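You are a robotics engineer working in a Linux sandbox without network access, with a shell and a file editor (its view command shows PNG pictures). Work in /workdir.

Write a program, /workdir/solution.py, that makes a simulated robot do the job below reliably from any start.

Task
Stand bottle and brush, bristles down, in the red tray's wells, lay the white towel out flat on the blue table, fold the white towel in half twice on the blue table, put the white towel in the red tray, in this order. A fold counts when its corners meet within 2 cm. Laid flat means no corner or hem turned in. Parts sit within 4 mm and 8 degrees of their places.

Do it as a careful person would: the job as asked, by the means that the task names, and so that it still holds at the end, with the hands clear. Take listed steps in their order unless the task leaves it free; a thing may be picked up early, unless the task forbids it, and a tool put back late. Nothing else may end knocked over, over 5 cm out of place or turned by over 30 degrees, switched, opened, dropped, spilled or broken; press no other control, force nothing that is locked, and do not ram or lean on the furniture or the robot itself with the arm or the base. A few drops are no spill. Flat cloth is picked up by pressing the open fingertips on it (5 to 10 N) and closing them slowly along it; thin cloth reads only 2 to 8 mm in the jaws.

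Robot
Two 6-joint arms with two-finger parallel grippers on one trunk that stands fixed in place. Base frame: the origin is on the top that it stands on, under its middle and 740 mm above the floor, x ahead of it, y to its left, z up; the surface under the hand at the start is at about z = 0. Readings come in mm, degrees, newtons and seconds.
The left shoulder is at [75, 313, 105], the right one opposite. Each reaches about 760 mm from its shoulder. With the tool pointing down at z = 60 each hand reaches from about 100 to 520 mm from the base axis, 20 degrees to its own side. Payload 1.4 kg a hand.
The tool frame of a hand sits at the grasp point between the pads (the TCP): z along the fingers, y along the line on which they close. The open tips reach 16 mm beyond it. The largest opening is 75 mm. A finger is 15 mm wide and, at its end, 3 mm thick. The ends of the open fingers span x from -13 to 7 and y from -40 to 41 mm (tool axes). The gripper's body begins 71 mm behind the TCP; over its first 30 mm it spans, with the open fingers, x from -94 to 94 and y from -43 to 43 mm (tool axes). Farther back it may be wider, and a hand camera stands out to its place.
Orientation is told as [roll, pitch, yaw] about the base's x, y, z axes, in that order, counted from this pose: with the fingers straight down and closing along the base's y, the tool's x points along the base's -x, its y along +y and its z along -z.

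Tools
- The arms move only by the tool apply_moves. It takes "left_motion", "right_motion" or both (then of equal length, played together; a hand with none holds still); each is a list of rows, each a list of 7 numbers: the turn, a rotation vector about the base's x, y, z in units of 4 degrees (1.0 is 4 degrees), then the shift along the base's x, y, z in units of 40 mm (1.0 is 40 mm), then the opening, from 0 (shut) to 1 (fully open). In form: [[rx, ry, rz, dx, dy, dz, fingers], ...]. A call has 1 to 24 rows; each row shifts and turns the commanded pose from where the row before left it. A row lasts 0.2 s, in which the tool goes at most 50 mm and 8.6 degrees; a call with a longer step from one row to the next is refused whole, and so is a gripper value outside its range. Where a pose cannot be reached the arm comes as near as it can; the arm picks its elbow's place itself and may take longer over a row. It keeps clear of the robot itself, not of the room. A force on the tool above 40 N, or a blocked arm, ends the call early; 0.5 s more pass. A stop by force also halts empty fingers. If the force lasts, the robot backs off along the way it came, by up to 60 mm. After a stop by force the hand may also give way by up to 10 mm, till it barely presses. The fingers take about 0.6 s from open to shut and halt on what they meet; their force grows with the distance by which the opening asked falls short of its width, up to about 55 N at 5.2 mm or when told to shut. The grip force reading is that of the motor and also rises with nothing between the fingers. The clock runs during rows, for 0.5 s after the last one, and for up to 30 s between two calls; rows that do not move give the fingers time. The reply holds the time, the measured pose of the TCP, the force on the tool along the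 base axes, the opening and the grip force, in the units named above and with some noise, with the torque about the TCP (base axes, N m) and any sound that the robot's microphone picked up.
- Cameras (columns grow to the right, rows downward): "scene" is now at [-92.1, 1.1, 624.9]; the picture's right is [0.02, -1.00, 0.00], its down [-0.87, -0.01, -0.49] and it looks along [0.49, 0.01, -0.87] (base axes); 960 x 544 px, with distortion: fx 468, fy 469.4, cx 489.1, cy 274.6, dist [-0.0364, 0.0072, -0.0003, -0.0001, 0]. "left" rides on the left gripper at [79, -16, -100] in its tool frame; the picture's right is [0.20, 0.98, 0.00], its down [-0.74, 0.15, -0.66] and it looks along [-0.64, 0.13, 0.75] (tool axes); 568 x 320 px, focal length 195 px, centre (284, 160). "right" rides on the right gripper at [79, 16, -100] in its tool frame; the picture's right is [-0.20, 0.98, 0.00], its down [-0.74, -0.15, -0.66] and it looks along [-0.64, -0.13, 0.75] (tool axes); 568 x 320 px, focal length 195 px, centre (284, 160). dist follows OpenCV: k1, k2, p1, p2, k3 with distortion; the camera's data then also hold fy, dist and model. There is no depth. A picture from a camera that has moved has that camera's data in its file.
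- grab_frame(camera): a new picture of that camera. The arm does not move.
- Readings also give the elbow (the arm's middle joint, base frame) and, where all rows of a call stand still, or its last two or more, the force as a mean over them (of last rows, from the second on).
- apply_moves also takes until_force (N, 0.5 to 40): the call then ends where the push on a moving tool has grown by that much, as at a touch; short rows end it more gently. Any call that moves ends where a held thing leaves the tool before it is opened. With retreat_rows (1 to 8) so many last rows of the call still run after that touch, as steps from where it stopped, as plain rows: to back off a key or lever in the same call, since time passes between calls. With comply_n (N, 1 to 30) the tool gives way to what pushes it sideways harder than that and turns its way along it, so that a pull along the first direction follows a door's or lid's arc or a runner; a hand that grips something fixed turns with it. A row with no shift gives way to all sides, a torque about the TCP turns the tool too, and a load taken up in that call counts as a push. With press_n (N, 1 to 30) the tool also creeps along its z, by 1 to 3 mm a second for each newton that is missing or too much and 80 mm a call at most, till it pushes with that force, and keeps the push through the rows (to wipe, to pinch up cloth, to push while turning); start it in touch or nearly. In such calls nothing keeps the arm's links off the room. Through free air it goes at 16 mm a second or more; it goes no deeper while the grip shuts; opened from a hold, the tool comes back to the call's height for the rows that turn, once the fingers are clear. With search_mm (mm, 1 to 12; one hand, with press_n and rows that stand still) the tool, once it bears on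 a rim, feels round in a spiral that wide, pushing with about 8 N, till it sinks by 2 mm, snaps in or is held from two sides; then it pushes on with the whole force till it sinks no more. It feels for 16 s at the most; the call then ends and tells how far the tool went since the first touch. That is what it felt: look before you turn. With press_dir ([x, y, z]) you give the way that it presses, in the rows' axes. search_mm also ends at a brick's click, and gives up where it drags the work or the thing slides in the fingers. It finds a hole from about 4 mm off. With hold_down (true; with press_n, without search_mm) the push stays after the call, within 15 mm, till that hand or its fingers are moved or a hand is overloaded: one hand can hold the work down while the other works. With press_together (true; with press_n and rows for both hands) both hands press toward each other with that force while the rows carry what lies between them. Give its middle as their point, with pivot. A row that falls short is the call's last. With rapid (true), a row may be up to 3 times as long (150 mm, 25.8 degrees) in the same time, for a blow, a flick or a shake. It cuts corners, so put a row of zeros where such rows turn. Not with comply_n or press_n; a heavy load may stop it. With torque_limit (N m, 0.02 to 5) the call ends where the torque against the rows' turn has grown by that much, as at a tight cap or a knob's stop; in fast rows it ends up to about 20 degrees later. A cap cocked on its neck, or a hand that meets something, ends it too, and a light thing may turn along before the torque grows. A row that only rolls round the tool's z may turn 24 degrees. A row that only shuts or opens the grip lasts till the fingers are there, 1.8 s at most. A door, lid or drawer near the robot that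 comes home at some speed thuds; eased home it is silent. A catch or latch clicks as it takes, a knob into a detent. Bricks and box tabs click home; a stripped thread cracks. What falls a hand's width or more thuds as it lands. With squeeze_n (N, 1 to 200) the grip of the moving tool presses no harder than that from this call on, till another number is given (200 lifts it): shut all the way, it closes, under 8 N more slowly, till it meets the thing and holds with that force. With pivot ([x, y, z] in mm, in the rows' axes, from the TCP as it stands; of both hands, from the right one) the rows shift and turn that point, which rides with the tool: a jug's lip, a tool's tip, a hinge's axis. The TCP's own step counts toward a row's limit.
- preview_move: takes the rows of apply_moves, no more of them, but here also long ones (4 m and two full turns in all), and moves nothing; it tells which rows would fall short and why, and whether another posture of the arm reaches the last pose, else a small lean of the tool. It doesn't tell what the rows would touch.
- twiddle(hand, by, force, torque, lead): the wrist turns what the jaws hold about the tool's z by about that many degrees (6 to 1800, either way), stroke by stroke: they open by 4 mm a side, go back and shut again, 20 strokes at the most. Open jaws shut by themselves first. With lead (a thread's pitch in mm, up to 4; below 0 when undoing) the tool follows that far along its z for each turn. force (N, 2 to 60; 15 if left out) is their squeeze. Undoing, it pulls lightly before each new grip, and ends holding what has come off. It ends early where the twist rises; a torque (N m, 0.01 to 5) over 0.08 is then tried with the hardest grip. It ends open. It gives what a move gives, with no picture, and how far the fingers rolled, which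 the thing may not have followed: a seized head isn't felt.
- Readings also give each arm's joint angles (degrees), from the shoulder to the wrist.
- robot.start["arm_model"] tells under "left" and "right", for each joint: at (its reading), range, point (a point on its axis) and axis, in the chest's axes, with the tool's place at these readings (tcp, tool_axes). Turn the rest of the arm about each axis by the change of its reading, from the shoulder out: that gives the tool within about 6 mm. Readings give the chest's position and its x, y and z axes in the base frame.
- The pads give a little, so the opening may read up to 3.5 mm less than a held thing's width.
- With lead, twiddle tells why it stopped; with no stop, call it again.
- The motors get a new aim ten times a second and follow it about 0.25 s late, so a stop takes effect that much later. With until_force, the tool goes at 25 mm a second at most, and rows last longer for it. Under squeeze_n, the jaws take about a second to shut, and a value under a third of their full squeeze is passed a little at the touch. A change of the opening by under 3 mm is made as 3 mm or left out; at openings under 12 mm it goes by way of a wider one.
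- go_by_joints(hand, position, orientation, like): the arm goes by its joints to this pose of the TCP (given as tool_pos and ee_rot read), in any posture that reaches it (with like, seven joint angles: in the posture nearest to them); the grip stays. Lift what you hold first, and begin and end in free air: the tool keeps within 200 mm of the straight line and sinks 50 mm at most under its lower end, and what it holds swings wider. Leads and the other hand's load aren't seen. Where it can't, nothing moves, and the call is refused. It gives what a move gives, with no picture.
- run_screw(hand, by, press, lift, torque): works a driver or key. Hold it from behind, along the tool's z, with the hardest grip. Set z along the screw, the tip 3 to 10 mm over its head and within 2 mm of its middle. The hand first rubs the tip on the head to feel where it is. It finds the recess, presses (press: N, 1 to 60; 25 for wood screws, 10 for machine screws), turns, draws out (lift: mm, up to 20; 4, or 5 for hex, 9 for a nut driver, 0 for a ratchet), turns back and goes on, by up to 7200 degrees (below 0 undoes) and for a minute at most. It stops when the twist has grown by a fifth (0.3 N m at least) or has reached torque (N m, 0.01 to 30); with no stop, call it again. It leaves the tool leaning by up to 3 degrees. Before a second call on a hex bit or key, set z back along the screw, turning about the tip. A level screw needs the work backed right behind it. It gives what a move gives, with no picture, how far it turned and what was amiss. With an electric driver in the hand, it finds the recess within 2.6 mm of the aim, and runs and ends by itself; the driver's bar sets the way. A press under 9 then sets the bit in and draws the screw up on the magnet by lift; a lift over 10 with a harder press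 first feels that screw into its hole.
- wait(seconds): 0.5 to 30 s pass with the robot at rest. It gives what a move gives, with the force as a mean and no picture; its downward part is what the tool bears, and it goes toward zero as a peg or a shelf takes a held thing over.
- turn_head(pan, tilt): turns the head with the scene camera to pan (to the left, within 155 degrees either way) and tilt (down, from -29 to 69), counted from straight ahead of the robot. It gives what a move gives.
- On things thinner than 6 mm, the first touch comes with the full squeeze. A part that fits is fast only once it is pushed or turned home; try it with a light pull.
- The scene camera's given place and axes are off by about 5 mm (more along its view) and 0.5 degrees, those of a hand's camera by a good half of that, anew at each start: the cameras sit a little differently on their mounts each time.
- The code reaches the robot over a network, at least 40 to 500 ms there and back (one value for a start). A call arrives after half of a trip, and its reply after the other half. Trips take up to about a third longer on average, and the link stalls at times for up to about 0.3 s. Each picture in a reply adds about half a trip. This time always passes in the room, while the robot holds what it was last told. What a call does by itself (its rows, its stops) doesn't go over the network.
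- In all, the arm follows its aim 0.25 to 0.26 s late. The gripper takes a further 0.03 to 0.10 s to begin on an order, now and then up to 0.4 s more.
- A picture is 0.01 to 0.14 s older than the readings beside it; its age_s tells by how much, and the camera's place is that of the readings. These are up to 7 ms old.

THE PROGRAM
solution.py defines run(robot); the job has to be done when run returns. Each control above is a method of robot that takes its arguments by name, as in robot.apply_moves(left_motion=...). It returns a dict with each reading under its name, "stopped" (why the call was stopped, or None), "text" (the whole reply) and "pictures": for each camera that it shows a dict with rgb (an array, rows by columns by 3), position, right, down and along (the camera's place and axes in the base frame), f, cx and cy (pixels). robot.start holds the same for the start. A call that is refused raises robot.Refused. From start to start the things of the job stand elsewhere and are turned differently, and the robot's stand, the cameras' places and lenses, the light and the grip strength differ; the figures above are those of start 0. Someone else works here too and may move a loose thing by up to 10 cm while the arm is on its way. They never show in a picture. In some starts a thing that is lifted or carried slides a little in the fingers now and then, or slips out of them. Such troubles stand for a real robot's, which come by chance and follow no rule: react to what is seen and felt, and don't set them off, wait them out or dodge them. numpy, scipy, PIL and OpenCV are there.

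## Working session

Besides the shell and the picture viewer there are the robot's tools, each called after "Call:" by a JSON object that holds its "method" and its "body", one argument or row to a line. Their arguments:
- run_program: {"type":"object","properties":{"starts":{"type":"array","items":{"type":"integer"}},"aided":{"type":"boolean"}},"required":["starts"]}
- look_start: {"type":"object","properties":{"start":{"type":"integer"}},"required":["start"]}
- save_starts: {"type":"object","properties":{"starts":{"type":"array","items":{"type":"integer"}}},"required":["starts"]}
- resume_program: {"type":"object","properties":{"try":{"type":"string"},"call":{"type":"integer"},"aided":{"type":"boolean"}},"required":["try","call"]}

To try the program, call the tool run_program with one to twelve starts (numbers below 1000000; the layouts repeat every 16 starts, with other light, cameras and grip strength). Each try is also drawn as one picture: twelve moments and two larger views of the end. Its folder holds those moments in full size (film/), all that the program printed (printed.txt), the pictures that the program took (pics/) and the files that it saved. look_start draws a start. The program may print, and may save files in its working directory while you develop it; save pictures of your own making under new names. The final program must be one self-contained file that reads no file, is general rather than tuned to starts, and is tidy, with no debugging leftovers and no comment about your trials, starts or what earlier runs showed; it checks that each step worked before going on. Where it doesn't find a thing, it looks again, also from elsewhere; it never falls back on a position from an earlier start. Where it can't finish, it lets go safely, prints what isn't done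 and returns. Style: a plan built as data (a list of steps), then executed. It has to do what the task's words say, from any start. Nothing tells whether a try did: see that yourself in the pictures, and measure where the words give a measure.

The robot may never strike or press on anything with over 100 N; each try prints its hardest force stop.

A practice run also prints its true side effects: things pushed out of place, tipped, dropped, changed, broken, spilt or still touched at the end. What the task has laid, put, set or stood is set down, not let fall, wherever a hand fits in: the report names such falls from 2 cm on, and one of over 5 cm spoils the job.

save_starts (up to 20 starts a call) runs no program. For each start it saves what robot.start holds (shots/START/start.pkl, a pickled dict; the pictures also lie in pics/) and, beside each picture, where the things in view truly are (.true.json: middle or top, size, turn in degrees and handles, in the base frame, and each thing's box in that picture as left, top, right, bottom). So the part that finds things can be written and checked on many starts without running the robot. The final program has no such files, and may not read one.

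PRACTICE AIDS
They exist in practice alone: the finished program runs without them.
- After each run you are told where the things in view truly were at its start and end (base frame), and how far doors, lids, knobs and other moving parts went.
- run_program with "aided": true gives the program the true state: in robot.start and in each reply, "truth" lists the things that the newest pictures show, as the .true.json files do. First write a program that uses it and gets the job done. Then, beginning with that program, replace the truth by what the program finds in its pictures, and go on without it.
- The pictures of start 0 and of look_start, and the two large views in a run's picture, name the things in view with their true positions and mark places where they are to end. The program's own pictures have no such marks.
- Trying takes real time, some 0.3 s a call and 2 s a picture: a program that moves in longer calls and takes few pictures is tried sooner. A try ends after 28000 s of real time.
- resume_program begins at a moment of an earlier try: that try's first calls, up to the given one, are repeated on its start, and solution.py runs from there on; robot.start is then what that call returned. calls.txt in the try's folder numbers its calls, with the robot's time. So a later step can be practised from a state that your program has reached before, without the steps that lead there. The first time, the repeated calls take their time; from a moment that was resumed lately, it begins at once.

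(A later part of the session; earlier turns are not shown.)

View /workdir/runs/093_start271/film.png

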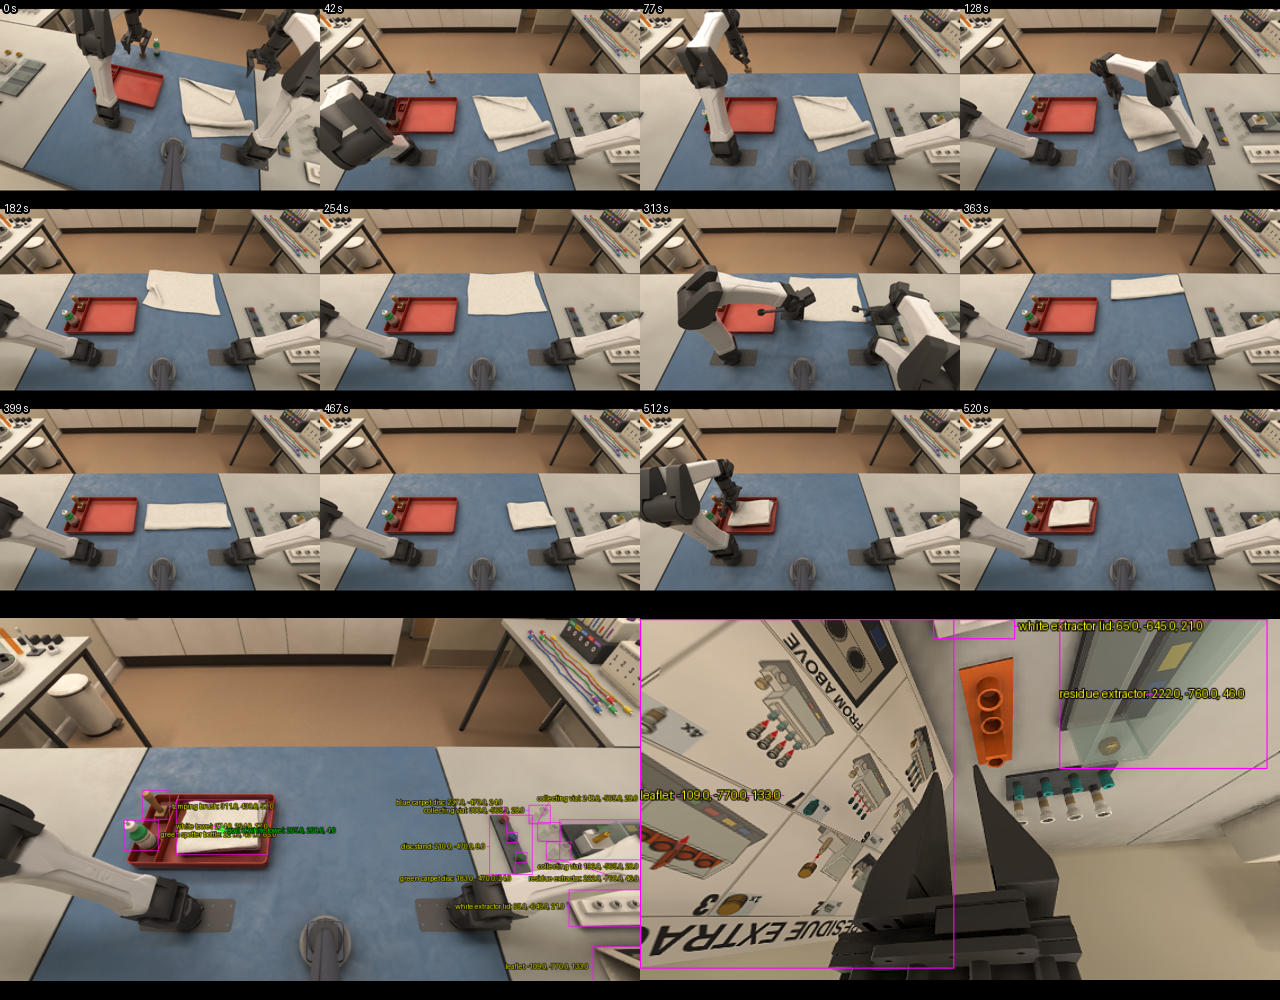

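```bash
cd /workdir && cmp solution.py final_093.py && echo same && python3 -m py_compile solution.py && wc -l solution.py && grep -nE "open\(|np\.load|imread|imwrite|pickle|truth|json|\.save\(" solution.py; grep -niE "start [0-9]|run [0-9]|trial|debug|earlier run" solution.py; ls runs | tail -14; ls dev
```

```text
same
1723 solution.py
1567:    trial = middles["right"] + end_error - 14 * ahead - 24 * across
1568:    reach(trial + 30 * UP, last_twist - 7)
1572:    reach(trial + (top + 15) * UP, last_twist - 7)
092_start4
092_start5
093_start264
093_start265
093_start266
093_start267
093_start268
093_start269
093_start270
093_start271
093_start272
093_start273
093_start274
093_start275
callat.py
chk.py
dbg.py
dbg2.py
e1.py
e10.py
e11.py
e12.py
e13.py
e14.py
e15.py
e2.py
e3.py
e4.py
e5.py
e6.py
e7.py
e8.py
e9.py
f1.py
f1hand.py
f1hem.py
f1hem2.py
f1lp.py
f1push.py
f1reg.py
f1reg2.py
f1slip.py
f1slip2.py
f1tr.py
f2.py
f2data.py
f2hand.py
f2mid.py
f2opt.py
f2pic.py
f2r.sh
f2r2.py
f2reg.py
fallen.py
fallen2.py
fallen3.py
final.sh
flatev.py
fv.py
fvpic.py
grips.py
heldpic.py
kin.py
lastscenes.py
lay.py
laypic.py
lib0.py
low.py
low2.py
low3.py
lying.py
mc.py
mc2.py
mk.sh
mk2.sh
mkv.sh
off.py
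ov1.py
ov2.py
ovhand.py
ovpic.py
ovreg.py
ovreg2.py
ovtip.py
p1.py
p10.py
p11.py
p12.py
p13.py
p14.py
p15.py
p16.py
p2.py
p3.py
p4.py
p5.py
p6.py
p7.py
p8.py
p9.py
pdrop.py
pfetch.py
pose6.py
pose6r.py
pr.py
pr2.py
pr3.py
pr4.py
pres.py
pturn.py
pv.py
pv2.py
rep.sh
s2.py
s3.py
s4.py
sag.py
scoop.py
seq.py
sheet.py
spread.py
st.py
stow.py
stowseq.py
sttrace.py
sum.py
tray.py
trayfit.py
trayfit2.py
traymv.py
x.py
zcor.py
zcor2.py
zoom.py
```

```bash
cd /workdir && for d in runs/093_start*; do echo "== $d"; cat $d/printed.txt | tail -12; done; ls runs/093_start271
```

```text
== runs/093_start264
== runs/093_start265
== runs/093_start266
== runs/093_start267
== runs/093_start268
fold the towel in half again: the towel is not where it was
== runs/093_start269
stand the bottle in its well: the bottle is not in the fingers
== runs/093_start270
== runs/093_start271
== runs/093_start272
== runs/093_start273
== runs/093_start274
fold the towel in half: a hand was stopped while it carried the towel
== runs/093_start275
calls.txt
film
film.png
pics
printed.txt
solution.py
```

```bash
cd /workdir && cat dev/spread.py; cmp solution.py runs/093_start275/solution.py && echo "same as tried"; ls -la /workdir | head -40
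```

```text
import numpy as np,itertools
def sp(c):
    c=np.array(c,float); return max(np.linalg.norm((a-b)[:2]) for a,b in itertools.combinations(c,2)), max(np.linalg.norm(a-b) for a,b in itertools.combinations(c,2))
same as tried
total 592
drwxr-xr-x  24 agent agent  4096 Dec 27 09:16 .
drwxr-xr-x  22 root  root   4096 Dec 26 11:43 ..
drwxr-xr-x   2 agent agent  4096 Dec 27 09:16 __pycache__
drwxr-xr-x   2 agent agent  4096 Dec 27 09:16 dev
-rw-r--r--   1 agent agent 77002 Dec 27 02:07 final_072.py
-rw-r--r--   1 agent agent 79712 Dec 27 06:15 final_085.py
-rw-r--r--   1 agent agent 80230 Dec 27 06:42 final_087.py
-rw-r--r--   1 agent agent 80613 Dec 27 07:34 final_089.py
-rw-r--r--   1 agent agent 85172 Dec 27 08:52 final_093.py
drwxr-xr-x   2 agent agent  4096 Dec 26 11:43 pics
drwxr-xr-x 421 agent agent 16384 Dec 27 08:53 runs
drwxr-xr-x  58 agent agent  4096 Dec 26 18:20 shots
-rw-r--r--   1 agent agent 85172 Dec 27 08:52 solution.py
drwxr-xr-x   2 agent agent  4096 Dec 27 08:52 src
drwxr-xr-x   2 agent agent  4096 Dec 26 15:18 src_028
drwxr-xr-x   2 agent agent  4096 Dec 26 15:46 src_029
drwxr-xr-x   2 agent agent  4096 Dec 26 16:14 src_030
drwxr-xr-x   2 agent agent  4096 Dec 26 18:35 src_036
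drwxr-xr-x   2 agent agent  4096 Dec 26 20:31 src_043
drwxr-xr-x   2 agent agent  4096 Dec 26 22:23 src_047
drwxr-xr-x   2 agent agent  4096 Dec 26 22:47 src_048
drwxr-xr-x   2 agent agent  4096 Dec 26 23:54 src_051
drwxr-xr-x   2 agent agent  4096 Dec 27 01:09 src_070
drwxr-xr-x   2 agent agent  4096 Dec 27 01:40 src_071
drwxr-xr-x   2 agent agent  4096 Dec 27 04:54 src_079
drwxr-xr-x   2 agent agent  4096 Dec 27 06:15 src_085
drwxr-xr-x   2 agent agent  4096 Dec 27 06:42 src_087
drwxr-xr-x   2 agent agent  4096 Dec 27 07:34 src_089
drwxr-xr-x   2 agent agent  4096 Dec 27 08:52 src_093
drwxr-xr-x   3 agent agent  4096 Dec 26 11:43 start0
```

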